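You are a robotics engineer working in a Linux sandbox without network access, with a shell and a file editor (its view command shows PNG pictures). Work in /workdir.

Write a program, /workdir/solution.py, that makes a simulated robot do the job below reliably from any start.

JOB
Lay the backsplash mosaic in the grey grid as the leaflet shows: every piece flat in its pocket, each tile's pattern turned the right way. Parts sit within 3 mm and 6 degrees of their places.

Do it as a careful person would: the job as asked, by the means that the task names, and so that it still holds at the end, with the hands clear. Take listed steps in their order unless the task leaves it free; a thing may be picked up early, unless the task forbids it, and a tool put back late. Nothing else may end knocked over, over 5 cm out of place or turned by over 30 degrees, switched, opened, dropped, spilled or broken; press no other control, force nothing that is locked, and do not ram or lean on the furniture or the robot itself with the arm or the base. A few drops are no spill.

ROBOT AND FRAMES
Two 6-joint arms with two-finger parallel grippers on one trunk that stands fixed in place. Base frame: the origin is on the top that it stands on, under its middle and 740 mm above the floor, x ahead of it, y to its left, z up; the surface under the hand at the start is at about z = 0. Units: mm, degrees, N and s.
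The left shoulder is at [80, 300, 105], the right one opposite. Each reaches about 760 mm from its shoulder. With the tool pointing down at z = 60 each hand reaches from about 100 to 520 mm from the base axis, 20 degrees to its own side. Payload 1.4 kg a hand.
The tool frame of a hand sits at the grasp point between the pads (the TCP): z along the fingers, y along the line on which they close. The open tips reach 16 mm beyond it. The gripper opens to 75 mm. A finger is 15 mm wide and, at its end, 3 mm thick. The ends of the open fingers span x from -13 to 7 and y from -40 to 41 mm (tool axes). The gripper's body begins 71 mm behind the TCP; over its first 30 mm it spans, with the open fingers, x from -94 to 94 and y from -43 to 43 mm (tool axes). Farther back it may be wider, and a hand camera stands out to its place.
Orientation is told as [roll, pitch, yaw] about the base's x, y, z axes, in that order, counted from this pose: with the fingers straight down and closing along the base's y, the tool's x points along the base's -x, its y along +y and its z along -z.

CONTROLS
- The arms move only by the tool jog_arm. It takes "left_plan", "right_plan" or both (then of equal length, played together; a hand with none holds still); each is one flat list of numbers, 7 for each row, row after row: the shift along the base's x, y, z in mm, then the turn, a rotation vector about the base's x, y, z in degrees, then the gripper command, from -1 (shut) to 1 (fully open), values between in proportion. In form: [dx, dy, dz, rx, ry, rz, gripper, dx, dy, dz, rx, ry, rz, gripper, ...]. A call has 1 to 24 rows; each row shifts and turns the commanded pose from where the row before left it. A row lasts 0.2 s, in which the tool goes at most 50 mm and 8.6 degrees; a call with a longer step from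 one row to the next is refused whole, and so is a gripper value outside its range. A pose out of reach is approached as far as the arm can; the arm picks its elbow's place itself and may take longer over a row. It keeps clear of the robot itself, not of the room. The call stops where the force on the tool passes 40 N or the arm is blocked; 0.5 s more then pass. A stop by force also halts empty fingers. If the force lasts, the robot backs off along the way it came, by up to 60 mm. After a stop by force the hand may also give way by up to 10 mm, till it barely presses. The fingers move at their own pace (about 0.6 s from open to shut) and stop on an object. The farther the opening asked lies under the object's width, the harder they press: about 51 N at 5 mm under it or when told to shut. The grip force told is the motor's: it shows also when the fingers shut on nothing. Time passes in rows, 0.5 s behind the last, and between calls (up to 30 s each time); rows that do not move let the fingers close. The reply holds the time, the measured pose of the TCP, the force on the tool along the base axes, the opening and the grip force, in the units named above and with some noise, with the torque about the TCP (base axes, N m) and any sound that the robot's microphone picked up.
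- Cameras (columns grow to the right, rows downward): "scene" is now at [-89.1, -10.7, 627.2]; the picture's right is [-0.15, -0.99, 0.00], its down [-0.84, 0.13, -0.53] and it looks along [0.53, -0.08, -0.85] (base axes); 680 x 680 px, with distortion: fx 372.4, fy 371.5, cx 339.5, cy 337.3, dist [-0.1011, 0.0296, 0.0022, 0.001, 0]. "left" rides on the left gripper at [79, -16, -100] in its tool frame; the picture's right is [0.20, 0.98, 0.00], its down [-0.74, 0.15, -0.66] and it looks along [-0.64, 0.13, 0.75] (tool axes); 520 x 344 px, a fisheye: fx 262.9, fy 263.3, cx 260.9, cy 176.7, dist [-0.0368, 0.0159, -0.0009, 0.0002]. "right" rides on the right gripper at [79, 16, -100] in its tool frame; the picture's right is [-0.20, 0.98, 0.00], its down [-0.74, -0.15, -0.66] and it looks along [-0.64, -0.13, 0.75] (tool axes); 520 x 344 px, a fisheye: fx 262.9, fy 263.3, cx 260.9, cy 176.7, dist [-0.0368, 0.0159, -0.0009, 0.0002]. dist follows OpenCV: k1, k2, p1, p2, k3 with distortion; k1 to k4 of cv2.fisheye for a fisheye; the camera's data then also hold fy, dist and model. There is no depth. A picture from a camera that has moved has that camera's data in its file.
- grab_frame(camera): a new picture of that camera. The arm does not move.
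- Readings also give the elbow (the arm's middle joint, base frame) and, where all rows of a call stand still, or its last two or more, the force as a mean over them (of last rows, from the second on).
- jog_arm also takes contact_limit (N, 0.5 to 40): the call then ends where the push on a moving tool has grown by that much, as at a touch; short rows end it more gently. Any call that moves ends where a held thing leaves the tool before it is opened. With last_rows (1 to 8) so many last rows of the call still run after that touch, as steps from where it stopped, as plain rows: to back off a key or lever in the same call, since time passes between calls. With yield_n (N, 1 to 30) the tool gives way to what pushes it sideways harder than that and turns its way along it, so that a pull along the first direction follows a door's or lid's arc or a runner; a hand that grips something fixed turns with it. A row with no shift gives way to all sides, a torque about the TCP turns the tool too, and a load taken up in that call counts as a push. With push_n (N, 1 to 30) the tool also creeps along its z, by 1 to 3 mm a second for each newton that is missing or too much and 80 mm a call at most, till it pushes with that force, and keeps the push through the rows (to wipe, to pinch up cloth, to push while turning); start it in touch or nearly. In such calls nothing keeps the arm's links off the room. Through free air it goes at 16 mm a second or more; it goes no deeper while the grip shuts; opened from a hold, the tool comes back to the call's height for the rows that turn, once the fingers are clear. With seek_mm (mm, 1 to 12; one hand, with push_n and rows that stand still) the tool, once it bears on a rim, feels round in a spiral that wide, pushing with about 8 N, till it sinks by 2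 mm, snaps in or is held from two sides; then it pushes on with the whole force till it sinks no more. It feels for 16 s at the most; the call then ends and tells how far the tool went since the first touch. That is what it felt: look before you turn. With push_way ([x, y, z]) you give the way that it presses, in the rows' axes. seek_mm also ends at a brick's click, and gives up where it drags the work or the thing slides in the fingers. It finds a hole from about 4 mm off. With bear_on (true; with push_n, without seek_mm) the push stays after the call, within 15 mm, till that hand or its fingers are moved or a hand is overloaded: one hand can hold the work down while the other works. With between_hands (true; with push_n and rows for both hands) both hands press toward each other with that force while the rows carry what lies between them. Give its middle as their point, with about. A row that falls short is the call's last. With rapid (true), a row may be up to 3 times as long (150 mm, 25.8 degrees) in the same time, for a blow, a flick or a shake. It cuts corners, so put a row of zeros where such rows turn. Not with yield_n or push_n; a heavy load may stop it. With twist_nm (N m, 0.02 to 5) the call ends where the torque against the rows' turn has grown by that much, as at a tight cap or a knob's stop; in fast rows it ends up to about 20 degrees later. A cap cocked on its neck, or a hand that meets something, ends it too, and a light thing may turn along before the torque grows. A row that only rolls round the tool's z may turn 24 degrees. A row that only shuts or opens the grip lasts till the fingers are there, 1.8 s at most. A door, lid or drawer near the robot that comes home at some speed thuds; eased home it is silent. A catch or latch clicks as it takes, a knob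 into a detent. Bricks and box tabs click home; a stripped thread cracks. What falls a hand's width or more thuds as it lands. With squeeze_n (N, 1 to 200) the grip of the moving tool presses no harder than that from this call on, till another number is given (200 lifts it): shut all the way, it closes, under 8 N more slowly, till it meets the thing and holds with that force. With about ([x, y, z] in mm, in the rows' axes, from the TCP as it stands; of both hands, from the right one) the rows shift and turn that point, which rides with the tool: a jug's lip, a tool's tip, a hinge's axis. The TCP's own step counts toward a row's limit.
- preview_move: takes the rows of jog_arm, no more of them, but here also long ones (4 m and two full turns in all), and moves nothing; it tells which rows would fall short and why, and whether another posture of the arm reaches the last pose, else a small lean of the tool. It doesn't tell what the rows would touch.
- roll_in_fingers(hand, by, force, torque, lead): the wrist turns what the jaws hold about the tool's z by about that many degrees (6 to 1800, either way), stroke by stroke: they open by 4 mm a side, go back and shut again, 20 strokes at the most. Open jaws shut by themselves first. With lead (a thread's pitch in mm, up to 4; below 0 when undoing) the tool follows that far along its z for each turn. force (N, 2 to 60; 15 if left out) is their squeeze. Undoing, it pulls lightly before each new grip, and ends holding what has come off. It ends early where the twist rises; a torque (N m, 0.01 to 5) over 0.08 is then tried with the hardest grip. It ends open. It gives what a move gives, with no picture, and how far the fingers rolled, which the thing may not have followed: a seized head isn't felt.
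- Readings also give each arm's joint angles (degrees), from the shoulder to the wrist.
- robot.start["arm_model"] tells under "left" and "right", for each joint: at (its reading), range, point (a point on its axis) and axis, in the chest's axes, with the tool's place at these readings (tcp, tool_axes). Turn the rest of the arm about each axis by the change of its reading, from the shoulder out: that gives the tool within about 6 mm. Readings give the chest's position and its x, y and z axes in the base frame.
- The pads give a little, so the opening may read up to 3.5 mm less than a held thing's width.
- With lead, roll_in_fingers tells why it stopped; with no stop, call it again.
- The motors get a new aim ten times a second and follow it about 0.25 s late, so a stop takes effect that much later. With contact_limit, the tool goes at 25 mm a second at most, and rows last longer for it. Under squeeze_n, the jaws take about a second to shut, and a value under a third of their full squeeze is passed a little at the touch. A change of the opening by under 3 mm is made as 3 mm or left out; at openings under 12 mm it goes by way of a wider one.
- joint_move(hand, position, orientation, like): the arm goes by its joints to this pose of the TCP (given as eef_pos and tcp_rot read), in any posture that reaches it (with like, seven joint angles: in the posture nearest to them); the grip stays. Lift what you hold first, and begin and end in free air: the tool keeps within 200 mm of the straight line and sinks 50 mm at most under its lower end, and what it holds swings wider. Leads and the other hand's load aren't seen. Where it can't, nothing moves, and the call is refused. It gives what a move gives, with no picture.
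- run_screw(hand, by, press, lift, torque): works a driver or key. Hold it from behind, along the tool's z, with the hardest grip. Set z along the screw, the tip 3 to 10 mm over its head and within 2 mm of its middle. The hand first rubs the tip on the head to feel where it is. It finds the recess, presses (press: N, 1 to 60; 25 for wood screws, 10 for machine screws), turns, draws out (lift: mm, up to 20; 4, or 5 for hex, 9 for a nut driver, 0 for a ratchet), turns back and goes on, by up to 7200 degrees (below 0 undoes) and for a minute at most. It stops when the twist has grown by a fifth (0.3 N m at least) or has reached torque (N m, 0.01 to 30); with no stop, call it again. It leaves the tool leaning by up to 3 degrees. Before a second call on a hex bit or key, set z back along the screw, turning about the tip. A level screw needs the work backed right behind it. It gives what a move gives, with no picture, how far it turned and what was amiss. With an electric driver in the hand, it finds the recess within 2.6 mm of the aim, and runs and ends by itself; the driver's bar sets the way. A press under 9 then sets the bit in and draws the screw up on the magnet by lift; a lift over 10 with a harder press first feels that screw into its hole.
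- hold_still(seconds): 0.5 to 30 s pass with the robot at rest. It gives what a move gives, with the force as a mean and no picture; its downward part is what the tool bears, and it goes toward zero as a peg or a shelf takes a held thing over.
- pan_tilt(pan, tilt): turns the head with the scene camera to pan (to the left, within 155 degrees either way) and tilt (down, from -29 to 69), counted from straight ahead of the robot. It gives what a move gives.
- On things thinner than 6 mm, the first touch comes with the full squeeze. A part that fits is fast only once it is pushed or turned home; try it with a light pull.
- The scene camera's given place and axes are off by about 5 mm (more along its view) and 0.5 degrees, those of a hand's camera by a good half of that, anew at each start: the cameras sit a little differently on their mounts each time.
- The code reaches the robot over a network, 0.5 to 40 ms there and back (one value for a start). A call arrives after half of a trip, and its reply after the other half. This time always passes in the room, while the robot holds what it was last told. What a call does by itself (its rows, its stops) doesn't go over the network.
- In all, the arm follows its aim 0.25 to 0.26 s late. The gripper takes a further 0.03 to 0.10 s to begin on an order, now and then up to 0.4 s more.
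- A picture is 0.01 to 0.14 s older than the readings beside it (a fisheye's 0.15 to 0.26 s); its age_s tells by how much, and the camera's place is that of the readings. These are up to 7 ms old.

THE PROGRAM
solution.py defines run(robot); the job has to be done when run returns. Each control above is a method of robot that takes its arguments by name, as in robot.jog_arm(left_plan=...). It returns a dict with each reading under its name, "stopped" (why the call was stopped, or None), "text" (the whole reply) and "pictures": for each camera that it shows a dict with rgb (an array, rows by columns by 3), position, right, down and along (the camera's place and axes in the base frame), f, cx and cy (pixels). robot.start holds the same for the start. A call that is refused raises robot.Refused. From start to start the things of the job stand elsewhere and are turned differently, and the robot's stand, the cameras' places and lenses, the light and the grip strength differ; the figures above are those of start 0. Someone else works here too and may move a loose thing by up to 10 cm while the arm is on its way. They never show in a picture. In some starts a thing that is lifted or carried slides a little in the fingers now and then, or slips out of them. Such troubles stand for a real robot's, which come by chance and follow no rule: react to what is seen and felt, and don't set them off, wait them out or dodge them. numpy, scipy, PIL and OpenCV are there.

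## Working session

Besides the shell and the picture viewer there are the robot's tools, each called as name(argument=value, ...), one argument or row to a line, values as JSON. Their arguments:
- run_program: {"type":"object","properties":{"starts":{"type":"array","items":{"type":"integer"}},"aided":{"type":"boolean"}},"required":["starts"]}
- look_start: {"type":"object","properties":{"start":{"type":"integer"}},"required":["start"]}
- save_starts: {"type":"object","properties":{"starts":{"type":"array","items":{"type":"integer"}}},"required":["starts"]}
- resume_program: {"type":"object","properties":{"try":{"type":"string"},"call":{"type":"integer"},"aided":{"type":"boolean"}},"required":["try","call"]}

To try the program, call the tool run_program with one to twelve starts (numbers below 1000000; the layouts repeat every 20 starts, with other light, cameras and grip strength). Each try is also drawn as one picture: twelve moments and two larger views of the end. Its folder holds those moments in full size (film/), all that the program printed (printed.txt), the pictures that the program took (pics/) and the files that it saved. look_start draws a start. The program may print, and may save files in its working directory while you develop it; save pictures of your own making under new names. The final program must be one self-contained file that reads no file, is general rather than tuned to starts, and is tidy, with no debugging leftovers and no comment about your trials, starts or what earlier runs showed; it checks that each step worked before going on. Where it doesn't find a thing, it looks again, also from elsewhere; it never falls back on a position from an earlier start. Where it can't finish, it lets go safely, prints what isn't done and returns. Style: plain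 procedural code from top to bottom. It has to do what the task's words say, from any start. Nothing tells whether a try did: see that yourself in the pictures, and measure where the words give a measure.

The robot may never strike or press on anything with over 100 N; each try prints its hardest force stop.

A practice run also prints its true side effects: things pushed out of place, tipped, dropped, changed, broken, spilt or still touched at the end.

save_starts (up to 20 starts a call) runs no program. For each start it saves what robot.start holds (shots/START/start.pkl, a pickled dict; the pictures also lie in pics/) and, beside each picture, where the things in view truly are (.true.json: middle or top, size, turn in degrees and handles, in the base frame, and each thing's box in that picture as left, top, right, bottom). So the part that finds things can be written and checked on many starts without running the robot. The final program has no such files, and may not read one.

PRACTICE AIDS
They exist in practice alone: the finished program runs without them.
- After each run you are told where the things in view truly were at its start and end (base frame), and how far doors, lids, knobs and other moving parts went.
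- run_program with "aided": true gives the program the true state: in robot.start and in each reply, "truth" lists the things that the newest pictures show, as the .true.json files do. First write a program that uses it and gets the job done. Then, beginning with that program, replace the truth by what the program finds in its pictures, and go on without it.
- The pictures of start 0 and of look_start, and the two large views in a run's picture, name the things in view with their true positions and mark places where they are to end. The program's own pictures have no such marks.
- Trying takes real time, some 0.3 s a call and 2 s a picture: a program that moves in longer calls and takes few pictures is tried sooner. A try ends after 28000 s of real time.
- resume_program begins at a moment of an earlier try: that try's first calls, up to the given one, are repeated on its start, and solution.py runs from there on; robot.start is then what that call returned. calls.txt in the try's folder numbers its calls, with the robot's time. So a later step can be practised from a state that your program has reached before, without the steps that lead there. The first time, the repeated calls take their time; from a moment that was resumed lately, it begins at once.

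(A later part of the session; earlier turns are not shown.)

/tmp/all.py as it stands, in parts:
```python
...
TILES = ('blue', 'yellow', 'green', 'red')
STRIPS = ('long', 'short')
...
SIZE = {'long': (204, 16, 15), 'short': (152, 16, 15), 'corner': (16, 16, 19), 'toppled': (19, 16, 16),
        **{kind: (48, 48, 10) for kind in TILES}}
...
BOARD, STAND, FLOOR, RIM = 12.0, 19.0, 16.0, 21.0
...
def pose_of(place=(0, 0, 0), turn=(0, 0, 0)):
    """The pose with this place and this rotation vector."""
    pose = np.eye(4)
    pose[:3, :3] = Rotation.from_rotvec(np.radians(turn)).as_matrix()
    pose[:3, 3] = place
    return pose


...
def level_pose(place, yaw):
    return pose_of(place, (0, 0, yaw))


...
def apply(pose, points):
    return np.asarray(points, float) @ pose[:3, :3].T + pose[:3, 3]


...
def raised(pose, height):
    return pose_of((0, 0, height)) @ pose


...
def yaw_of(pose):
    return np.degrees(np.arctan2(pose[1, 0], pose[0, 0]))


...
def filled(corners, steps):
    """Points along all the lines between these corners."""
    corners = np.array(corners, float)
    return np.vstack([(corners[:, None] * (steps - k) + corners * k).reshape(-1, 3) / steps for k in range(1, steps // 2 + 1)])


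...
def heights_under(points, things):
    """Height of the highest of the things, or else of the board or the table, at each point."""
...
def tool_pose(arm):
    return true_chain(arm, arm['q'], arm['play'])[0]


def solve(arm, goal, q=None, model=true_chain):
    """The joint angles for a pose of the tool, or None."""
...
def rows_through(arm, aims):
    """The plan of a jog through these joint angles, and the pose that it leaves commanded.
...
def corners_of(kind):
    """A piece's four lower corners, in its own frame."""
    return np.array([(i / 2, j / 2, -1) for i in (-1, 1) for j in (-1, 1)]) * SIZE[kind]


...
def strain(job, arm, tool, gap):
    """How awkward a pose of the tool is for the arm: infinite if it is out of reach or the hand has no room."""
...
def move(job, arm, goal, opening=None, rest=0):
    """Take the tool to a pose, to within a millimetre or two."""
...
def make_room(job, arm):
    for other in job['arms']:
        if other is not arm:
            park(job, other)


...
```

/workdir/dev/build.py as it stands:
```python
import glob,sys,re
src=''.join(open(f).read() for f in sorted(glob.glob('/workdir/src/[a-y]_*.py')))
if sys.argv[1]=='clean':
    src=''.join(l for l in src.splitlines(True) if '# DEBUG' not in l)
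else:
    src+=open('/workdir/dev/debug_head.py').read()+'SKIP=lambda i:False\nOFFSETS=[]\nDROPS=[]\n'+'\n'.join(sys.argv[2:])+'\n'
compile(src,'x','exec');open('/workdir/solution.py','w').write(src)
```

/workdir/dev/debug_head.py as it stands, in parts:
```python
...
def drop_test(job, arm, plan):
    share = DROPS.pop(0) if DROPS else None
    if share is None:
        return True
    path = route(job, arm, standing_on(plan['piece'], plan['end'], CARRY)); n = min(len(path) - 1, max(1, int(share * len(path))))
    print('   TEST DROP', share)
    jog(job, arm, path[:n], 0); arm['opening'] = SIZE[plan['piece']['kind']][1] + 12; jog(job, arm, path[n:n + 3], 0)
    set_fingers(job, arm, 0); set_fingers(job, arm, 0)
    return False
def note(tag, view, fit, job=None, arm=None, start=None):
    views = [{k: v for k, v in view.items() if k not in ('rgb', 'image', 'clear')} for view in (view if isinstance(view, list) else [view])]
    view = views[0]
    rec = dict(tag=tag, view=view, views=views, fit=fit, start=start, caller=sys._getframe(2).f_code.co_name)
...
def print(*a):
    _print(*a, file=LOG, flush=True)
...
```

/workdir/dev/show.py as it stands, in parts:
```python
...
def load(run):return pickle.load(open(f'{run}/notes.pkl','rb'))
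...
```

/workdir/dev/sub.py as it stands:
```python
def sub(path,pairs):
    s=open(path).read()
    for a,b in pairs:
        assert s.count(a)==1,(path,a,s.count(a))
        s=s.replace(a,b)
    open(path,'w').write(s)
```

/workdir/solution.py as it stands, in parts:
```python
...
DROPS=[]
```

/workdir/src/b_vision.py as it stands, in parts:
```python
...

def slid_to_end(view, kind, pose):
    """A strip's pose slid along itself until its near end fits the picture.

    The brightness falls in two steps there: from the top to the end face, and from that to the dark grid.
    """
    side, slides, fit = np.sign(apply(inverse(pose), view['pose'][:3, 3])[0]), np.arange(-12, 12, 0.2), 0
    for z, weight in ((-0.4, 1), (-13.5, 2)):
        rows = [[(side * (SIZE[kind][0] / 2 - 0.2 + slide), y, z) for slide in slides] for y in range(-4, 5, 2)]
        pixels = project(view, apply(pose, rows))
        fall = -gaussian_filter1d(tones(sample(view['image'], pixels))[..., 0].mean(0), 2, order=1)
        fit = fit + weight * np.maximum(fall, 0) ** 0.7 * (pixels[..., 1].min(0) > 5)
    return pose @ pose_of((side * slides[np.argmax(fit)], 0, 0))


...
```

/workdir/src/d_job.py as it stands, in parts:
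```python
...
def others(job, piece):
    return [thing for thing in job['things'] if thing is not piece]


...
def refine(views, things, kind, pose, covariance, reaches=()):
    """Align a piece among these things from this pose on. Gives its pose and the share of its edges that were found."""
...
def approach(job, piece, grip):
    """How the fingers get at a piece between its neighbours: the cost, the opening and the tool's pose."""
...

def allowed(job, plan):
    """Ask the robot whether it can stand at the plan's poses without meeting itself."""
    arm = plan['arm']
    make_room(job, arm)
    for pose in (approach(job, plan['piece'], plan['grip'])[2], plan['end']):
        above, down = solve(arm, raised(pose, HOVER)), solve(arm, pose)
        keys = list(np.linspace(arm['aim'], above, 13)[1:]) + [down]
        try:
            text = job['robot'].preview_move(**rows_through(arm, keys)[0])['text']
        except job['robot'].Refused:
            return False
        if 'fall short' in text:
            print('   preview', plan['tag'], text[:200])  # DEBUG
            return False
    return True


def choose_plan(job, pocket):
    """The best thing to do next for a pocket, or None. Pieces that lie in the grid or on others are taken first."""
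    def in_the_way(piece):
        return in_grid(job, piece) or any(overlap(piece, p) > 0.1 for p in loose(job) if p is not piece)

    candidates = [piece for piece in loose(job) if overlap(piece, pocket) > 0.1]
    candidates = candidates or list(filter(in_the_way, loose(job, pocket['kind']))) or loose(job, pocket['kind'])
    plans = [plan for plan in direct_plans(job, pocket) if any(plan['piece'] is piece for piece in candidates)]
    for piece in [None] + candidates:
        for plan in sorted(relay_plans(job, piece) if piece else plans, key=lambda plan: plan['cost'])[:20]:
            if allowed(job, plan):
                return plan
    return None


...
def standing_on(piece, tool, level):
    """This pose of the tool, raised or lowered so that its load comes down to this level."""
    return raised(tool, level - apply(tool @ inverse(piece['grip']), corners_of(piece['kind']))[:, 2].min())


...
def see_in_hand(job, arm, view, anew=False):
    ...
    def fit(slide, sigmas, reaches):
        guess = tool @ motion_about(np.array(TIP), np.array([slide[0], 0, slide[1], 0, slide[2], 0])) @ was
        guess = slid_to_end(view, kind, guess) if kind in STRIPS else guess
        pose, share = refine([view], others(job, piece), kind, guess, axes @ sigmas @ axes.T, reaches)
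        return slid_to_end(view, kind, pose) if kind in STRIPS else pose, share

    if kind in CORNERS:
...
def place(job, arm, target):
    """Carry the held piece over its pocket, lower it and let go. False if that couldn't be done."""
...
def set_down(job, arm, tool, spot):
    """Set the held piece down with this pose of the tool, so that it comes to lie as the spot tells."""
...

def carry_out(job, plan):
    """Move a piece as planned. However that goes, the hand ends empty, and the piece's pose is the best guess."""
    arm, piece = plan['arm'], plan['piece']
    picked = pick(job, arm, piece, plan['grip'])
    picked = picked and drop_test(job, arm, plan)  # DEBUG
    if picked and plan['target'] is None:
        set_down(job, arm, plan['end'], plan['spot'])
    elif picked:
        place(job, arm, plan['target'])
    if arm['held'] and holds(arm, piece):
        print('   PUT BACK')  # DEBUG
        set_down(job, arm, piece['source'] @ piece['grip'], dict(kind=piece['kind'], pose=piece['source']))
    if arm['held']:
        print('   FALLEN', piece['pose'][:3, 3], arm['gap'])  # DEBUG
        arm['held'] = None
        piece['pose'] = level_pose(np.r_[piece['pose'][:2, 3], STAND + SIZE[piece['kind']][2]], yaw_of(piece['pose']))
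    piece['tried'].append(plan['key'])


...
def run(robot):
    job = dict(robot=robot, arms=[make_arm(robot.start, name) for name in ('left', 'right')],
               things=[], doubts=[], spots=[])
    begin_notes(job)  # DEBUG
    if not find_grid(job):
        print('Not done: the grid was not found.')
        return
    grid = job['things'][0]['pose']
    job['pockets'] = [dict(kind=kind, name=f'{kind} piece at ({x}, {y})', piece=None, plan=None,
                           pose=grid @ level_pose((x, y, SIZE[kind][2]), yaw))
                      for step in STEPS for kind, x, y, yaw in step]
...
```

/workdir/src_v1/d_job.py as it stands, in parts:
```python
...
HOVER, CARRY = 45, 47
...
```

```bash
cd /workdir; cat > dev/gaps.py <<'E'
import sys,pickle,glob,numpy as np
np.set_printoptions(precision=2,suppress=True,linewidth=200)
for d in sys.argv[1:]:
    try: J=pickle.load(open(d+'/jogs.pkl','rb'))
    except Exception: continue
    runs=[];cur=None
    for j in J:
        if j['opening']==0:
            if cur is None: cur=[j['arm'],[]];runs.append(cur)
            cur[1].append(j['gap'])
        else: cur=None
    t={'left':[],'right':[]};s=[]
    for a,g in runs:
        g=np.array(g)
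        if np.median(g)>40:t[a].append(48-np.median(g))
        elif np.median(g)>10:s.append('%s%.2f±%.2f'%(a[0],16-np.median(g),g.std()))
    print(d[5:],*['%s %.2f±%.2f'%(a[0],np.median(v),np.std(v)) for a,v in t.items() if v],'|',*s)
E
python3 dev/gaps.py runs/021_* runs/022_*; ls runs | tail -30; grep -n "FALLEN\|piece at (88, 0)\|piece at (-88, 0)\|TRUTH" runs/022_start79/log.txt | tail -30
```

```text
021_start44 r 1.10±0.08 | l0.80±0.00 r0.90±0.00 r0.70±0.00 l0.80±0.04 r0.80±0.00 r1.00±0.00 r1.00±0.00 l1.00±0.00 r1.00±0.00
021_start45 l 1.20±0.09 r 1.10±0.03 | l0.90±0.00 r0.90±0.00 r0.80±0.00 l0.80±0.00 l1.10±0.00 r1.10±0.05 l1.10±0.04 r1.10±0.00
021_start46 l 1.10±0.10 r 1.00±0.03 | l0.90±0.00 r0.80±0.00 r0.60±7.26 r0.80±0.07 l0.80±0.00 l1.00±0.05 r0.90±0.08 l0.90±0.00 r1.00±0.00
021_start47 l 1.20±0.00 r 1.20±0.07 | l0.80±0.00 r0.80±0.00 r0.80±0.00 l0.80±0.00 l1.00±0.07 r1.20±0.00 l1.20±0.00 r1.20±0.00
021_start48 l 1.10±0.09 r 0.90±0.10 | l0.80±0.00 r0.80±0.00 r0.80±0.00 l0.60±0.00 l0.80±0.09 r1.00±0.00 l1.00±0.00 r1.00±0.00
021_start51 r 1.00±0.08 | l0.80±0.00 r0.90±0.00 r0.80±0.00 l0.80±0.00 r0.70±0.00 r1.00±0.00 r1.00±0.00 l1.00±0.00 r1.00±0.00
021_start52 l 1.10±0.10 r 1.10±0.10 | l0.90±0.00 r0.90±0.00 r0.70±0.00 l0.70±0.06 l1.10±0.00 r1.10±0.00 l1.10±0.00 r1.10±0.00
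021_start54 l 1.00±0.00 r 1.00±0.10 | l1.00±0.10 r1.00±0.00 r0.80±0.00 l0.80±0.00 l1.00±0.00 r1.00±0.00 l1.00±0.00 r1.00±0.09
022_start60 l 1.10±0.08 r 1.10±0.10 | l0.80±0.00 r0.80±0.00 r0.80±0.08 l0.60±0.08 l1.00±0.00 r1.00±0.00 l1.00±0.00 r1.00±0.07 l1.30±0.00 r0.80±0.00
022_start61 r 1.10±0.00 | l0.80±0.00 r0.80±0.00 r0.80±0.00 l0.80±0.00 r1.10±0.00 r1.10±0.00 l1.10±0.00 r1.10±0.00
022_start62 l 1.20±0.00 r 1.20±0.00 | l0.90±0.00 r0.90±0.00 r0.60±0.00 l0.90±0.00 r1.40±0.15 r1.10±0.00 l1.10±0.00 r0.90±0.08
022_start63 l 1.10±0.00 r 1.10±0.09 | l0.90±0.00 r0.90±0.00 r0.70±0.00 l0.70±0.00 l0.90±0.04 r0.90±0.00 l1.00±0.11 r-2.00±0.00 r1.20±0.00 l1.00±0.05 r1.20±0.00
022_start69 l 1.10±0.11 r 0.90±0.09 | l0.80±0.04 r0.90±0.00 r0.80±0.00 l0.70±0.00 l0.90±0.00 r0.90±0.05 l0.90±0.05 r1.00±0.00
022_start70 l 1.30±0.09 r 1.10±0.09 | l1.00±0.00 r1.00±0.00 r0.60±0.00 l0.60±0.00 r0.60±0.00 l1.00±0.00 r1.00±0.00 r1.20±0.00 l1.00±0.00 r1.00±0.00 r1.00±0.00
022_start73 l 1.00±0.12 r 1.00±1.09 | l-7.50±23.50 l0.90±0.00 r0.90±0.00 r0.60±0.00 l0.90±0.00 l0.90±0.00 r1.10±0.09 l1.10±0.00 r0.90±0.00
022_start75 l 0.90±0.00 r 0.90±1.18 | l1.00±0.00 r1.00±0.00 r0.70±0.00 l0.70±0.00 l0.70±0.00 l1.00±0.00 r1.00±0.00 l1.00±0.00 r1.00±0.00
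022_start76 l 1.15±0.08 r 1.10±0.04 | l0.90±0.00 r0.90±0.00 r0.70±0.00 l0.70±0.00 l1.00±0.00 r1.20±0.00 l1.20±0.00 r1.10±0.10
022_start77 l 1.20±0.09 r 1.00±0.07 | r-8.10±22.70 l0.90±0.00 r0.90±0.00 r0.70±0.00 l0.70±0.00 l1.00±0.05 r1.00±0.00 l1.00±0.05 r1.00±0.00
022_start78 l 1.30±0.17 r 1.30±0.19 | l0.80±0.00 r0.80±0.00 r0.80±0.00 l0.80±0.00 l1.20±0.12 r1.20±0.00 r0.80±0.00 l1.20±0.00 r1.20±0.00 r0.80±0.20
022_start79 r 1.00±0.14 | l0.90±0.00 r0.90±0.00 r0.90±7.12 r1.80±0.11 l0.90±0.00 r0.90±0.00 r0.90±0.00 l0.90±0.00 r0.90±0.00
017_start0
017_start10
017_start17
017_start3
018_start0
019_start0
020_start0
020_start10
020_start2
020_start3
021_start44
021_start45
021_start46
021_start47
021_start48
021_start51
021_start52
021_start54
022_start60
022_start61
022_start62
022_start63
022_start69
022_start70
022_start73
022_start75
022_start76
022_start77
022_start78
022_start79
119:   TRUTH yellow tile [337.0, -191.0, 21.0] 90.0 0 [16.0, 26.0]
148:   TRUTH blue tile [337.0, -243.0, 21.0] 90.0 0 [16.0, 26.0]
172:   TRUTH green tile [285.0, -87.0, 21.0] 0.0 0 [16.0, 26.0]
193:   TRUTH red tile [285.0, -139.0, 21.0] -180.0 0 [16.0, 26.0]
228:   TRUTH red tile [285.0, -191.0, 21.0] 0.0 0 [16.0, 26.0]
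255:   TRUTH green tile [285.0, -243.0, 21.0] -180.0 0 [16.0, 26.0]
277:   TRUTH blue tile [233.0, -87.0, 21.0] -90.0 0 [16.0, 26.0]
299:   TRUTH yellow tile [233.0, -139.0, 21.0] -90.0 0 [16.0, 26.0]
326:   TRUTH yellow tile [234.0, -191.0, 21.0] 0.0 0 [16.0, 26.0]
351:   TRUTH blue tile [233.0, -243.0, 21.0] 0.0 0 [16.0, 26.0]
379:   TRUTH short border strip [286.0, -51.0, 24.0] 0.0 0 [16.0, 31.0]
411:   TRUTH short border strip [286.0, -280.0, 24.0] 0.0 0 [16.0, 31.0]
426:long piece at (88, 0) ('right', 0, 0, 7.2)  [ 283. -548.] t 965.2 # 143
439:   FALLEN [ 373.48 -380.09   59.44] 0.0
444:   TRUTH long border strip [363.0, -471.0, 20.0] 25.0 90 [12.0, 28.0]
451:   TRUTH long border strip [363.0, -471.0, 20.0] 25.0 90 [12.0, 28.0]
454:long piece at (88, 0) ('right', 0, 0, 7.2)  [ 362. -460.] t 1020.5 # 151
471:   TRUTH long border strip [374.0, -166.0, 24.0] 90.0 90 [16.0, 32.0]
474:long piece at (-88, 0) ('left', -7, 0, 5.0)  [286. 241.] t 1074.0 # 158
508:   TRUTH long border strip [197.0, -166.0, 24.0] -90.0 0 [16.0, 31.0]
521:   TRUTH corner tile [397.0, 175.0, 22.0] 40.0 0 [12.0, 31.0]
532:   TRUTH corner tile [420.0, -468.0, 22.0] 116.0 0 [12.0, 31.0]
540:   TRUTH corner tile [426.0, -322.0, 22.0] -74.0 0 [12.0, 31.0]
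549:   TRUTH corner tile [399.0, 27.0, 22.0] -94.0 0 [12.0, 31.0]
568:   TRUTH corner tile [374.0, -51.0, 26.0] 180.0 0 [16.0, 35.0]
640:   TRUTH corner tile [198.0, -279.0, 26.0] 180.0 0 [16.0, 35.0]
676:verify long piece at (88, 0) 1.0
678:verify long piece at (-88, 0) 1.0
687:   TRUTH corner tile [373.0, -50.0, 26.0] -180.0 0 [16.0, 35.0]
696:   TRUTH corner tile [373.0, -279.0, 26.0] 180.0 0 [16.0, 35.0]
```

```bash
cd /workdir; cat dev/sub.py; python3 - <<'E'
import sys;sys.path.insert(0,'dev')
from sub import sub
sub('src/b_vision.py',[
('''def slid_to_end(view, kind, pose):
    """A strip's pose slid along itself until its near end fits the picture.
''','''def slid_to_end(view, kind, pose, doubt):
    """A strip's pose slid along itself, by not much more than the doubt, until its near end fits the picture.
'''),
('''    return pose @ pose_of((side * slides[np.argmax(fit)], 0, 0))
''','''    return pose @ pose_of((side * slides[np.argmax(fit * np.exp(-0.5 * (slides / doubt) ** 2))], 0, 0))
'''),
])
sub('src/d_job.py',[
('''        guess = slid_to_end(view, kind, guess) if kind in STRIPS else guess
        pose, share = refine([view], others(job, piece), kind, guess, axes @ sigmas @ axes.T, reaches)
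        return slid_to_end(view, kind, pose) if kind in STRIPS else pose, share
''','''        guess = slid_to_end(view, kind, guess, 10 if anew else 4) if kind in STRIPS else guess
        pose, share = refine([view], others(job, piece), kind, guess, axes @ sigmas @ axes.T, reaches)
        return slid_to_end(view, kind, pose, 4) if kind in STRIPS else pose, share
'''),
('''def allowed(job, plan):
    """Ask the robot whether it can stand at the plan's poses without meeting itself."""
    arm = plan['arm']
    make_room(job, arm)
    for pose in (approach(job, plan['piece'], plan['grip'])[2], plan['end']):
        above, down = solve(arm, raised(pose, HOVER)), solve(arm, pose)
        keys = list(np.linspace(arm['aim'], above, 13)[1:]) + [down]
        try:
            text = job['robot'].preview_move(**rows_through(arm, keys)[0])['text']
        except job['robot'].Refused:
            return False
        if 'fall short' in text:
            print('   preview', plan['tag'], text[:200])  # DEBUG
            return False
    return True
''','''def allowed(job, arm, poses):
    """Ask the robot whether the arm can come down to these poses without meeting itself."""
    make_room(job, arm)
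    for pose in poses:
        above, down = solve(arm, raised(pose, HOVER)), solve(arm, pose)
        keys = list(np.linspace(arm['aim'], above, 13)[1:]) + [down]
        try:
            text = job['robot'].preview_move(**rows_through(arm, keys)[0])['text']
        except job['robot'].Refused:
            return False
        if 'fall short' in text:
            print('   preview', pose[:3, 3], text[:200])  # DEBUG
            return False
    return True
'''),
('''            if allowed(job, plan):
''','''            if allowed(job, plan['arm'], (approach(job, plan['piece'], plan['grip'])[2], plan['end'])):
'''),
('''def carry_out(job, plan):
''','''def on_its_side(arm, piece):
    """Whether the held piece is a strip that has rolled over, which makes it a millimetre narrower."""
    return piece['kind'] in STRIPS and arm['gap'] < SIZE[piece['kind']][1] - 1.35


def roll_back(job, arm):
    """Set the held strip on the laid tiles, leaning so far that it tips over against the way it was moving as it fell."""
    piece, options = arm['held'], []
    kind, tiles = piece['kind'], FLOOR + SIZE[TILES[0]][2]
    for x, yaw, way in product((0, -45, 45), (0, 90, 180, 270), (-1, 1)):
        pose = job['things'][0]['pose'] @ level_pose((x, 0, tiles + SIZE[kind][2] - FLOOR), yaw)
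        tool = standing_on(piece, pose @ pose_of(turn=(57 * way, 0, 0)) @ piece['grip'], tiles)
        cost = sum(strain(job, arm, raised(tool, height), SIZE[kind][1] + 8) for height in (0, HOVER))
        under = heights_under(apply(pose, filled(corners_of(kind), 12)), others(job, piece))
        if cost < 60 and under.max() < tiles + 1:
            options.append((cost + 30 * (way * job['heading'] @ piece['source'][:3, 1] < 0), tool, pose))
    for cost, tool, pose in sorted(options, key=lambda option: option[0]):
        if allowed(job, arm, [tool]):
            print('   ROLL', round(cost, 1), pose[:3, 3], round(yaw_of(pose)), tool[:3, 2], job['heading'], piece['source'][:3, 1])  # DEBUG
            set_down(job, arm, tool, dict(kind=kind, pose=pose))
            # The lower finger is drawn out from under the strip.
            return move(job, arm, tool_pose(arm) @ pose_of((0, 0, -25)), rest=1)
    return False


def carry_out(job, plan):
'''),
('''    if picked and plan['target'] is None:
        set_down(job, arm, plan['end'], plan['spot'])
    elif picked:
        place(job, arm, plan['target'])
''','''    if picked and on_its_side(arm, piece):
        roll_back(job, arm)
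    if picked and arm['held'] and plan['target'] is None:
        set_down(job, arm, plan['end'], plan['spot'])
    elif picked and arm['held']:
        place(job, arm, plan['target'])
'''),
('''        arm['held'] = None
        piece['pose'] = level''','''        arm['held'], job['heading'] = None, (plan['end'] - piece['source'])[:3, 3]
        piece['pose'] = level'''),
('''things=[], doubts=[], spots=[])''','''things=[], doubts=[], spots=[], heading=np.zeros(3))'''),
])
sub('dev/debug_head.py',[
('''    if share is None:
        return True
''','''    if share is None:
        return True
    if share == 'roll':
        print('   TEST ROLL'); job['heading'] = np.random.default_rng(job['shots']).normal(size=3)
        leans = []; old = globals()['set_down']
        globals()['set_down'] = lambda job, arm, tool, spot: (leans.append(tool[:3, 2]), old(job, arm, tool, spot))
        roll_back(job, arm); globals()['set_down'] = old
        if leans: job['heading'] = -leans[0] * (1, 1, 0)
        return False
''')])
E
python3 dev/build.py debug; grep -n "DROPS" dev/*.sh | head
```

```text
def sub(path,pairs):
    s=open(path).read()
    for a,b in pairs:
        assert s.count(a)==1,(path,a,s.count(a))
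        s=s.replace(a,b)
    open(path,'w').write(s)
```

```bash
cd /workdir; python3 - <<'E'
import sys;sys.path.insert(0,'dev')
from sub import sub
sub('dev/debug_head.py',[
('''    share = DROPS.pop(0) if DROPS else None
''','''    kind = plan['piece']['kind']; todo = DROPS.get('tile' if kind in TILES else kind)
    if on_its_side(arm, plan['piece']): print('   ON ITS SIDE', arm['gap']); return True
    share = todo.pop(0) if todo else None
''')])
sub('dev/build.py',[('DROPS=[]','DROPS={}')])
E
cat > dev/stress1.txt <<'E'
def setup_test(job):
    r = np.random.default_rng(int(abs(job['things'][0]['pose'][0, 3]) * 1000))
    s = lambda: float(r.uniform(0.1, 0.9))
    DROPS.update(short=[['roll', None, s()], [s(), None, 'roll']][r.integers(2)], long=[['roll', None, s()], [s(), None, 'roll']][r.integers(2)], corner=[None] * r.integers(4) + [s()])
    print('DROPS', DROPS)
E
python3 dev/build.py debug "$(cat dev/stress1.txt)"; tail -8 solution.py
```

```text
SKIP=lambda i:False
OFFSETS=[]
DROPS={}
def setup_test(job):
    r = np.random.default_rng(int(abs(job['things'][0]['pose'][0, 3]) * 1000))
    s = lambda: float(r.uniform(0.1, 0.9))
    DROPS.update(short=[['roll', None, s()], [s(), None, 'roll']][r.integers(2)], long=[['roll', None, s()], [s(), None, 'roll']][r.integers(2)], corner=[None] * r.integers(4) + [s()])
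    print('DROPS', DROPS)
```

run_program(
  starts=[80,81,82,83,84,85,86,87,88,89],
  aided=true,
)

```text
start 80: the program ran to its end; ended at 2560 s after 1245 calls; force stops 0; side effects: none; picture: runs/023_start80/film.png
truly, at the start (base frame, mm): blue tile middle [180.0, 125.0, 24.0], turned -93.0 degrees; yellow tile middle [180.0, -335.0, 24.0], turned -178.0 degrees; yellow tile middle [265.0, 205.0, 24.0], turned -89.0 degrees; blue tile middle [180.0, -255.0, 24.0], turned -92.0 degrees; green tile middle [350.0, -255.0, 24.0], turned -87.0 degrees; red tile middle [265.0, -335.0, 24.0], turned 93.0 degrees; red tile middle [350.0, 205.0, 24.0], turned -2.0 degrees; green tile middle [265.0, -255.0, 24.0], turned 89.0 degrees; blue tile middle [180.0, 205.0, 24.0], turned -177.0 degrees; yellow tile middle [265.0, 125.0, 24.0], turned -1.0 degrees; yellow tile middle [350.0, -335.0, 24.0], turned 179.0 degrees; blue tile middle [350.0, 125.0, 24.0], turned 88.0 degrees; long border strip middle [285.0, 330.0, 27.0], turned 0.0 degrees; short border strip middle [285.0, 280.0, 27.0], turned 0.0 degrees; long border strip middle [285.0, -460.0, 27.0], turned 0.0 degrees; short border strip middle [285.0, -410.0, 27.0], turned 0.0 degrees
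truly, at the end (base frame, mm): purple t-shirt middle [237.0, -658.0, 44.0], its own corners (two of the hem, then the upper outer ends) [[245.0, -752.0, 3.0], [219.0, -648.0, 2.0], [366.0, -739.0, 12.0], [178.0, -727.0, 1.0]], the middle of its top edge [269.0, -548.0, 5.0], 12% lying open; polishing cloth middle [249.0, 475.0, 26.0], its own corners [[307.0, 551.0, 4.0], [265.0, 455.0, 2.0], [154.0, 549.0, 4.0], [350.0, 427.0, 11.0]], 21% lying open
real 3157 cpu 368 empty []

start 81: the program ran to its end; ended at 2876 s after 1374 calls; force stops 0; side effects: none; picture: runs/023_start81/film.png
truly, at the start (base frame, mm): blue tile middle [180.0, 25.0, 24.0], turned -93.0 degrees; yellow tile middle [180.0, -435.0, 24.0], turned -178.0 degrees; yellow tile middle [265.0, 105.0, 24.0], turned -89.0 degrees; blue tile middle [180.0, -355.0, 24.0], turned -92.0 degrees; green tile middle [350.0, -355.0, 24.0], turned -87.0 degrees; red tile middle [265.0, -435.0, 24.0], turned 93.0 degrees; red tile middle [350.0, 105.0, 24.0], turned -2.0 degrees; green tile middle [265.0, -355.0, 24.0], turned 89.0 degrees; blue tile middle [180.0, 105.0, 24.0], turned -177.0 degrees; yellow tile middle [265.0, 25.0, 24.0], turned -1.0 degrees; yellow tile middle [350.0, -435.0, 24.0], turned 179.0 degrees; blue tile middle [350.0, 25.0, 24.0], turned 88.0 degrees; long border strip middle [285.0, 230.0, 27.0], turned 0.0 degrees; short border strip middle [285.0, 180.0, 27.0], turned 0.0 degrees; long border strip middle [285.0, -560.0, 27.0], turned 0.0 degrees; short border strip middle [285.0, -510.0, 27.0], turned 0.0 degrees
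truly, at the end (base frame, mm): purple t-shirt middle [237.0, -758.0, 44.0], its own corners (two of the hem, then the upper outer ends) [[245.0, -852.0, 3.0], [219.0, -748.0, 2.0], [366.0, -839.0, 12.0], [178.0, -827.0, 1.0]], the middle of its top edge [269.0, -648.0, 5.0], 12% lying open
real 3559 cpu 489 empty []

start 82: the program ran to its end; ended at 2999 s after 1277 calls; force stops 0; side effects: none; picture: runs/023_start82/film.png
truly, at the start (base frame, mm): blue tile middle [230.0, 75.0, 24.0], turned -93.0 degrees; yellow tile middle [230.0, -385.0, 24.0], turned -178.0 degrees; yellow tile middle [315.0, 155.0, 24.0], turned -89.0 degrees; blue tile middle [230.0, -305.0, 24.0], turned -92.0 degrees; green tile middle [400.0, -305.0, 24.0], turned -87.0 degrees; red tile middle [315.0, -385.0, 24.0], turned 93.0 degrees; red tile middle [400.0, 155.0, 24.0], turned -2.0 degrees; green tile middle [315.0, -305.0, 24.0], turned 89.0 degrees; blue tile middle [230.0, 155.0, 24.0], turned -177.0 degrees; yellow tile middle [315.0, 75.0, 24.0], turned -1.0 degrees; yellow tile middle [400.0, -385.0, 24.0], turned 179.0 degrees; blue tile middle [400.0, 75.0, 24.0], turned 88.0 degrees; long border strip middle [335.0, 280.0, 27.0], turned 0.0 degrees; short border strip middle [335.0, 230.0, 27.0], turned 0.0 degrees; long border strip middle [335.0, -510.0, 27.0], turned 0.0 degrees; short border strip middle [335.0, -460.0, 27.0], turned 0.0 degrees
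truly, at the end (base frame, mm): purple t-shirt middle [287.0, -708.0, 44.0], its own corners (two of the hem, then the upper outer ends) [[295.0, -802.0, 3.0], [269.0, -698.0, 2.0], [416.0, -789.0, 12.0], [228.0, -777.0, 1.0]], the middle of its top edge [319.0, -598.0, 5.0], 12% lying open
real 3827 cpu 705 empty [19]

start 83: the program ran to its end; ended at 2418 s after 1173 calls; force stops 0; side effects: none; picture: runs/023_start83/film.png
truly, at the start (base frame, mm): blue tile middle [180.0, 75.0, 24.0], turned -93.0 degrees; yellow tile middle [180.0, -385.0, 24.0], turned -178.0 degrees; yellow tile middle [265.0, 155.0, 24.0], turned -89.0 degrees; blue tile middle [180.0, -305.0, 24.0], turned -92.0 degrees; green tile middle [350.0, -305.0, 24.0], turned -87.0 degrees; red tile middle [265.0, -385.0, 24.0], turned 93.0 degrees; red tile middle [350.0, 155.0, 24.0], turned -2.0 degrees; green tile middle [265.0, -305.0, 24.0], turned 89.0 degrees; blue tile middle [180.0, 155.0, 24.0], turned -177.0 degrees; yellow tile middle [265.0, 75.0, 24.0], turned -1.0 degrees; yellow tile middle [350.0, -385.0, 24.0], turned 179.0 degrees; blue tile middle [350.0, 75.0, 24.0], turned 88.0 degrees; long border strip middle [285.0, 280.0, 27.0], turned 0.0 degrees; short border strip middle [285.0, 230.0, 27.0], turned 0.0 degrees; long border strip middle [285.0, -510.0, 27.0], turned 0.0 degrees; short border strip middle [285.0, -460.0, 27.0], turned 0.0 degrees
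truly, at the end (base frame, mm): purple t-shirt middle [237.0, -708.0, 44.0], its own corners (two of the hem, then the upper outer ends) [[245.0, -802.0, 3.0], [219.0, -698.0, 2.0], [366.0, -789.0, 12.0], [178.0, -777.0, 1.0]], the middle of its top edge [269.0, -598.0, 5.0], 12% lying open
real 2922 cpu 297 empty []

start 84: the program ran to its end; ended at 2032 s after 1044 calls; force stops 0; side effects: none; picture: runs/023_start84/film.png
truly, at the start (base frame, mm): blue tile middle [180.0, 25.0, 24.0], turned -93.0 degrees; yellow tile middle [180.0, -435.0, 24.0], turned -178.0 degrees; yellow tile middle [265.0, 105.0, 24.0], turned -89.0 degrees; blue tile middle [180.0, -355.0, 24.0], turned -92.0 degrees; green tile middle [350.0, -355.0, 24.0], turned -87.0 degrees; red tile middle [265.0, -435.0, 24.0], turned 93.0 degrees; red tile middle [350.0, 105.0, 24.0], turned -2.0 degrees; green tile middle [265.0, -355.0, 24.0], turned 89.0 degrees; blue tile middle [180.0, 105.0, 24.0], turned -177.0 degrees; yellow tile middle [265.0, 25.0, 24.0], turned -1.0 degrees; yellow tile middle [350.0, -435.0, 24.0], turned 179.0 degrees; blue tile middle [350.0, 25.0, 24.0], turned 88.0 degrees; long border strip middle [285.0, 230.0, 27.0], turned 0.0 degrees; short border strip middle [285.0, 180.0, 27.0], turned 0.0 degrees; long border strip middle [285.0, -560.0, 27.0], turned 0.0 degrees; short border strip middle [285.0, -510.0, 27.0], turned 0.0 degrees
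truly, at the end (base frame, mm): purple t-shirt middle [237.0, -758.0, 44.0], its own corners (two of the hem, then the upper outer ends) [[245.0, -852.0, 3.0], [219.0, -748.0, 2.0], [366.0, -839.0, 12.0], [178.0, -827.0, 1.0]], the middle of its top edge [269.0, -648.0, 5.0], 12% lying open
real 2580 cpu 293 empty []

start 85: the program ran to its end; ended at 928 s after 516 calls; force stops 0; side effects: tile short0 is still touched; picture: runs/023_start85/film.png
truly, at the start (base frame, mm): blue tile middle [230.0, 75.0, 24.0], turned -93.0 degrees; yellow tile middle [230.0, -385.0, 24.0], turned -178.0 degrees; yellow tile middle [315.0, 155.0, 24.0], turned -89.0 degrees; blue tile middle [230.0, -305.0, 24.0], turned -92.0 degrees; green tile middle [400.0, -305.0, 24.0], turned -87.0 degrees; red tile middle [315.0, -385.0, 24.0], turned 93.0 degrees; red tile middle [400.0, 155.0, 24.0], turned -2.0 degrees; green tile middle [315.0, -305.0, 24.0], turned 89.0 degrees; blue tile middle [230.0, 155.0, 24.0], turned -177.0 degrees; yellow tile middle [315.0, 75.0, 24.0], turned -1.0 degrees; yellow tile middle [400.0, -385.0, 24.0], turned 179.0 degrees; blue tile middle [400.0, 75.0, 24.0], turned 88.0 degrees; long border strip middle [335.0, 280.0, 27.0], turned 0.0 degrees; short border strip middle [335.0, 230.0, 27.0], turned 0.0 degrees; long border strip middle [335.0, -510.0, 27.0], turned 0.0 degrees; short border strip middle [335.0, -460.0, 27.0], turned 0.0 degrees
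truly, at the end (base frame, mm): blue tile middle [387.0, -193.0, 21.0], turned 90.0 degrees; yellow tile middle [283.0, -141.0, 21.0], turned 0.0 degrees; yellow tile middle [283.0, -90.0, 21.0], turned -90.0 degrees; blue tile middle [283.0, -193.0, 21.0], turned 0.0 degrees; green tile middle [335.0, -193.0, 21.0], turned -180.0 degrees; red tile middle [335.0, -142.0, 21.0], turned 0.0 degrees; red tile middle [335.0, -89.0, 21.0], turned -180.0 degrees; green tile middle [335.0, -37.0, 21.0], turned 0.0 degrees; blue tile middle [283.0, -38.0, 21.0], turned -90.0 degrees; yellow tile middle [387.0, -142.0, 21.0], turned 90.0 degrees; yellow tile middle [387.0, -89.0, 21.0], turned 180.0 degrees; blue tile middle [387.0, -37.0, 21.0], turned -179.0 degrees; long border strip middle [335.0, 280.0, 27.0], turned 0.0 degrees; short border strip middle [336.0, -3.0, 52.0], turned 0.0 degrees; long border strip middle [335.0, -510.0, 27.0], turned 0.0 degrees; short border strip middle [335.0, -460.0, 27.0], turned 0.0 degrees
.py", line 1805, in fill
    carry_out(job, plan)
    ~~~~~~~~~^^^^^^^^^^^
  File "solution.py", line 1749, in carry_out
    picked = picked and drop_test(job, arm, plan)  # DEBUG
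                        ~~~~~~~~~^^^^^^^^^^^^^^^^
  File "solution.py", line 1888, in drop_test
    jog(job, arm, path[:n], 0); arm['opening'] = SIZE[plan['piece']['kind']][1] + 12; jog(job, arm, path[n:n + 3], 0)
    ~~~^^^^^^^^^^^^^^^^^^^^^^^
  File "solution.py", line 759, in jog
    return arrived
           ^^^^^^^
UnboundLocalError: cannot access local variable 'arrived' where it is not associated with a value

real 1247 cpu 71 empty [12, 13, 14, 15, 16, 17, 18, 19]

start 86: the program ran to its end; ended at 2214 s after 1141 calls; force stops 0; side effects: none; picture: runs/023_start86/film.png
truly, at the start (base frame, mm): blue tile middle [180.0, 75.0, 24.0], turned -93.0 degrees; yellow tile middle [180.0, -385.0, 24.0], turned -178.0 degrees; yellow tile middle [265.0, 155.0, 24.0], turned -89.0 degrees; blue tile middle [180.0, -305.0, 24.0], turned -92.0 degrees; green tile middle [350.0, -305.0, 24.0], turned -87.0 degrees; red tile middle [265.0, -385.0, 24.0], turned 93.0 degrees; red tile middle [350.0, 155.0, 24.0], turned -2.0 degrees; green tile middle [265.0, -305.0, 24.0], turned 89.0 degrees; blue tile middle [180.0, 155.0, 24.0], turned -177.0 degrees; yellow tile middle [265.0, 75.0, 24.0], turned -1.0 degrees; yellow tile middle [350.0, -385.0, 24.0], turned 179.0 degrees; blue tile middle [350.0, 75.0, 24.0], turned 88.0 degrees; long border strip middle [285.0, 280.0, 27.0], turned 0.0 degrees; short border strip middle [285.0, 230.0, 27.0], turned 0.0 degrees; long border strip middle [285.0, -510.0, 27.0], turned 0.0 degrees; short border strip middle [285.0, -460.0, 27.0], turned 0.0 degrees
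truly, at the end (base frame, mm): purple t-shirt middle [237.0, -708.0, 44.0], its own corners (two of the hem, then the upper outer ends) [[245.0, -802.0, 3.0], [219.0, -698.0, 2.0], [366.0, -789.0, 12.0], [178.0, -777.0, 1.0]], the middle of its top edge [269.0, -598.0, 5.0], 12% lying open
real 2789 cpu 274 empty []

start 87: the program ran to its end; ended at 4753 s after 2018 calls; force stops 0; side effects: none; picture: runs/023_start87/film.png
truly, at the start (base frame, mm): blue tile middle [180.0, 75.0, 24.0], turned -93.0 degrees; yellow tile middle [265.0, 155.0, 24.0], turned -89.0 degrees; blue tile middle [180.0, -305.0, 24.0], turned -92.0 degrees; green tile middle [350.0, -305.0, 24.0], turned -87.0 degrees; red tile middle [265.0, -385.0, 24.0], turned 93.0 degrees; red tile middle [350.0, 155.0, 24.0], turned -2.0 degrees; green tile middle [265.0, -305.0, 24.0], turned 89.0 degrees; blue tile middle [180.0, 155.0, 24.0], turned -177.0 degrees; yellow tile middle [265.0, 75.0, 24.0], turned -1.0 degrees; yellow tile middle [350.0, -385.0, 24.0], turned 179.0 degrees; blue tile middle [350.0, 75.0, 24.0], turned 88.0 degrees; long border strip middle [285.0, 280.0, 27.0], turned 0.0 degrees; short border strip middle [285.0, 230.0, 27.0], turned 0.0 degrees; long border strip middle [285.0, -510.0, 27.0], turned 0.0 degrees; short border strip middle [285.0, -460.0, 27.0], turned 0.0 degrees; corner tile middle [431.0, 27.0, 22.0], turned 136.0 degrees
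truly, at the end (base frame, mm): purple t-shirt middle [237.0, -708.0, 44.0], its own corners (two of the hem, then the upper outer ends) [[245.0, -802.0, 3.0], [219.0, -698.0, 2.0], [366.0, -789.0, 12.0], [178.0, -777.0, 1.0]], the middle of its top edge [269.0, -598.0, 5.0], 12% lying open
real 5659 cpu 1068 empty [14]

start 88: the program ran to its end; ended at 9260 s after 2768 calls; force stops 0; side effects: none; picture: runs/023_start88/film.png
truly, at the start (base frame, mm): blue tile middle [230.0, 75.0, 24.0], turned -93.0 degrees; yellow tile middle [230.0, -385.0, 24.0], turned -178.0 degrees; yellow tile middle [315.0, 155.0, 24.0], turned -89.0 degrees; blue tile middle [230.0, -305.0, 24.0], turned -92.0 degrees; green tile middle [400.0, -305.0, 24.0], turned -87.0 degrees; red tile middle [315.0, -385.0, 24.0], turned 93.0 degrees; red tile middle [400.0, 155.0, 24.0], turned -2.0 degrees; green tile middle [315.0, -305.0, 24.0], turned 89.0 degrees; blue tile middle [230.0, 155.0, 24.0], turned -177.0 degrees; yellow tile middle [315.0, 75.0, 24.0], turned -1.0 degrees; yellow tile middle [400.0, -385.0, 24.0], turned 179.0 degrees; blue tile middle [400.0, 75.0, 24.0], turned 88.0 degrees; long border strip middle [335.0, 280.0, 27.0], turned 0.0 degrees; short border strip middle [335.0, 230.0, 27.0], turned 0.0 degrees; long border strip middle [335.0, -510.0, 27.0], turned 0.0 degrees; short border strip middle [335.0, -460.0, 27.0], turned 0.0 degrees
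truly, at the end (base frame, mm): purple t-shirt middle [287.0, -708.0, 44.0], its own corners (two of the hem, then the upper outer ends) [[295.0, -802.0, 3.0], [269.0, -698.0, 2.0], [416.0, -789.0, 12.0], [228.0, -777.0, 1.0]], the middle of its top edge [319.0, -598.0, 5.0], 12% lying open
real 12012 cpu 4068 empty [1, 2, 3, 13, 14]

start 89: the program ran to its end; ended at 3390 s after 1599 calls; force stops 0; side effects: none; picture: runs/023_start89/film.png
truly, at the start (base frame, mm): blue tile middle [180.0, 125.0, 24.0], turned -93.0 degrees; yellow tile middle [180.0, -335.0, 24.0], turned -178.0 degrees; yellow tile middle [265.0, 205.0, 24.0], turned -89.0 degrees; blue tile middle [180.0, -255.0, 24.0], turned -92.0 degrees; green tile middle [350.0, -255.0, 24.0], turned -87.0 degrees; red tile middle [265.0, -335.0, 24.0], turned 93.0 degrees; red tile middle [350.0, 205.0, 24.0], turned -2.0 degrees; green tile middle [265.0, -255.0, 24.0], turned 89.0 degrees; blue tile middle [180.0, 205.0, 24.0], turned -177.0 degrees; yellow tile middle [265.0, 125.0, 24.0], turned -1.0 degrees; yellow tile middle [350.0, -335.0, 24.0], turned 179.0 degrees; blue tile middle [350.0, 125.0, 24.0], turned 88.0 degrees; long border strip middle [285.0, 330.0, 27.0], turned 0.0 degrees; short border strip middle [285.0, 280.0, 27.0], turned 0.0 degrees; long border strip middle [285.0, -460.0, 27.0], turned 0.0 degrees; short border strip middle [285.0, -410.0, 27.0], turned 0.0 degrees
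truly, at the end (base frame, mm): purple t-shirt middle [237.0, -658.0, 44.0], its own corners (two of the hem, then the upper outer ends) [[245.0, -752.0, 3.0], [219.0, -648.0, 2.0], [366.0, -739.0, 12.0], [178.0, -727.0, 1.0]], the middle of its top edge [269.0, -548.0, 5.0], 12% lying open
real 3897 cpu 405 empty []
```

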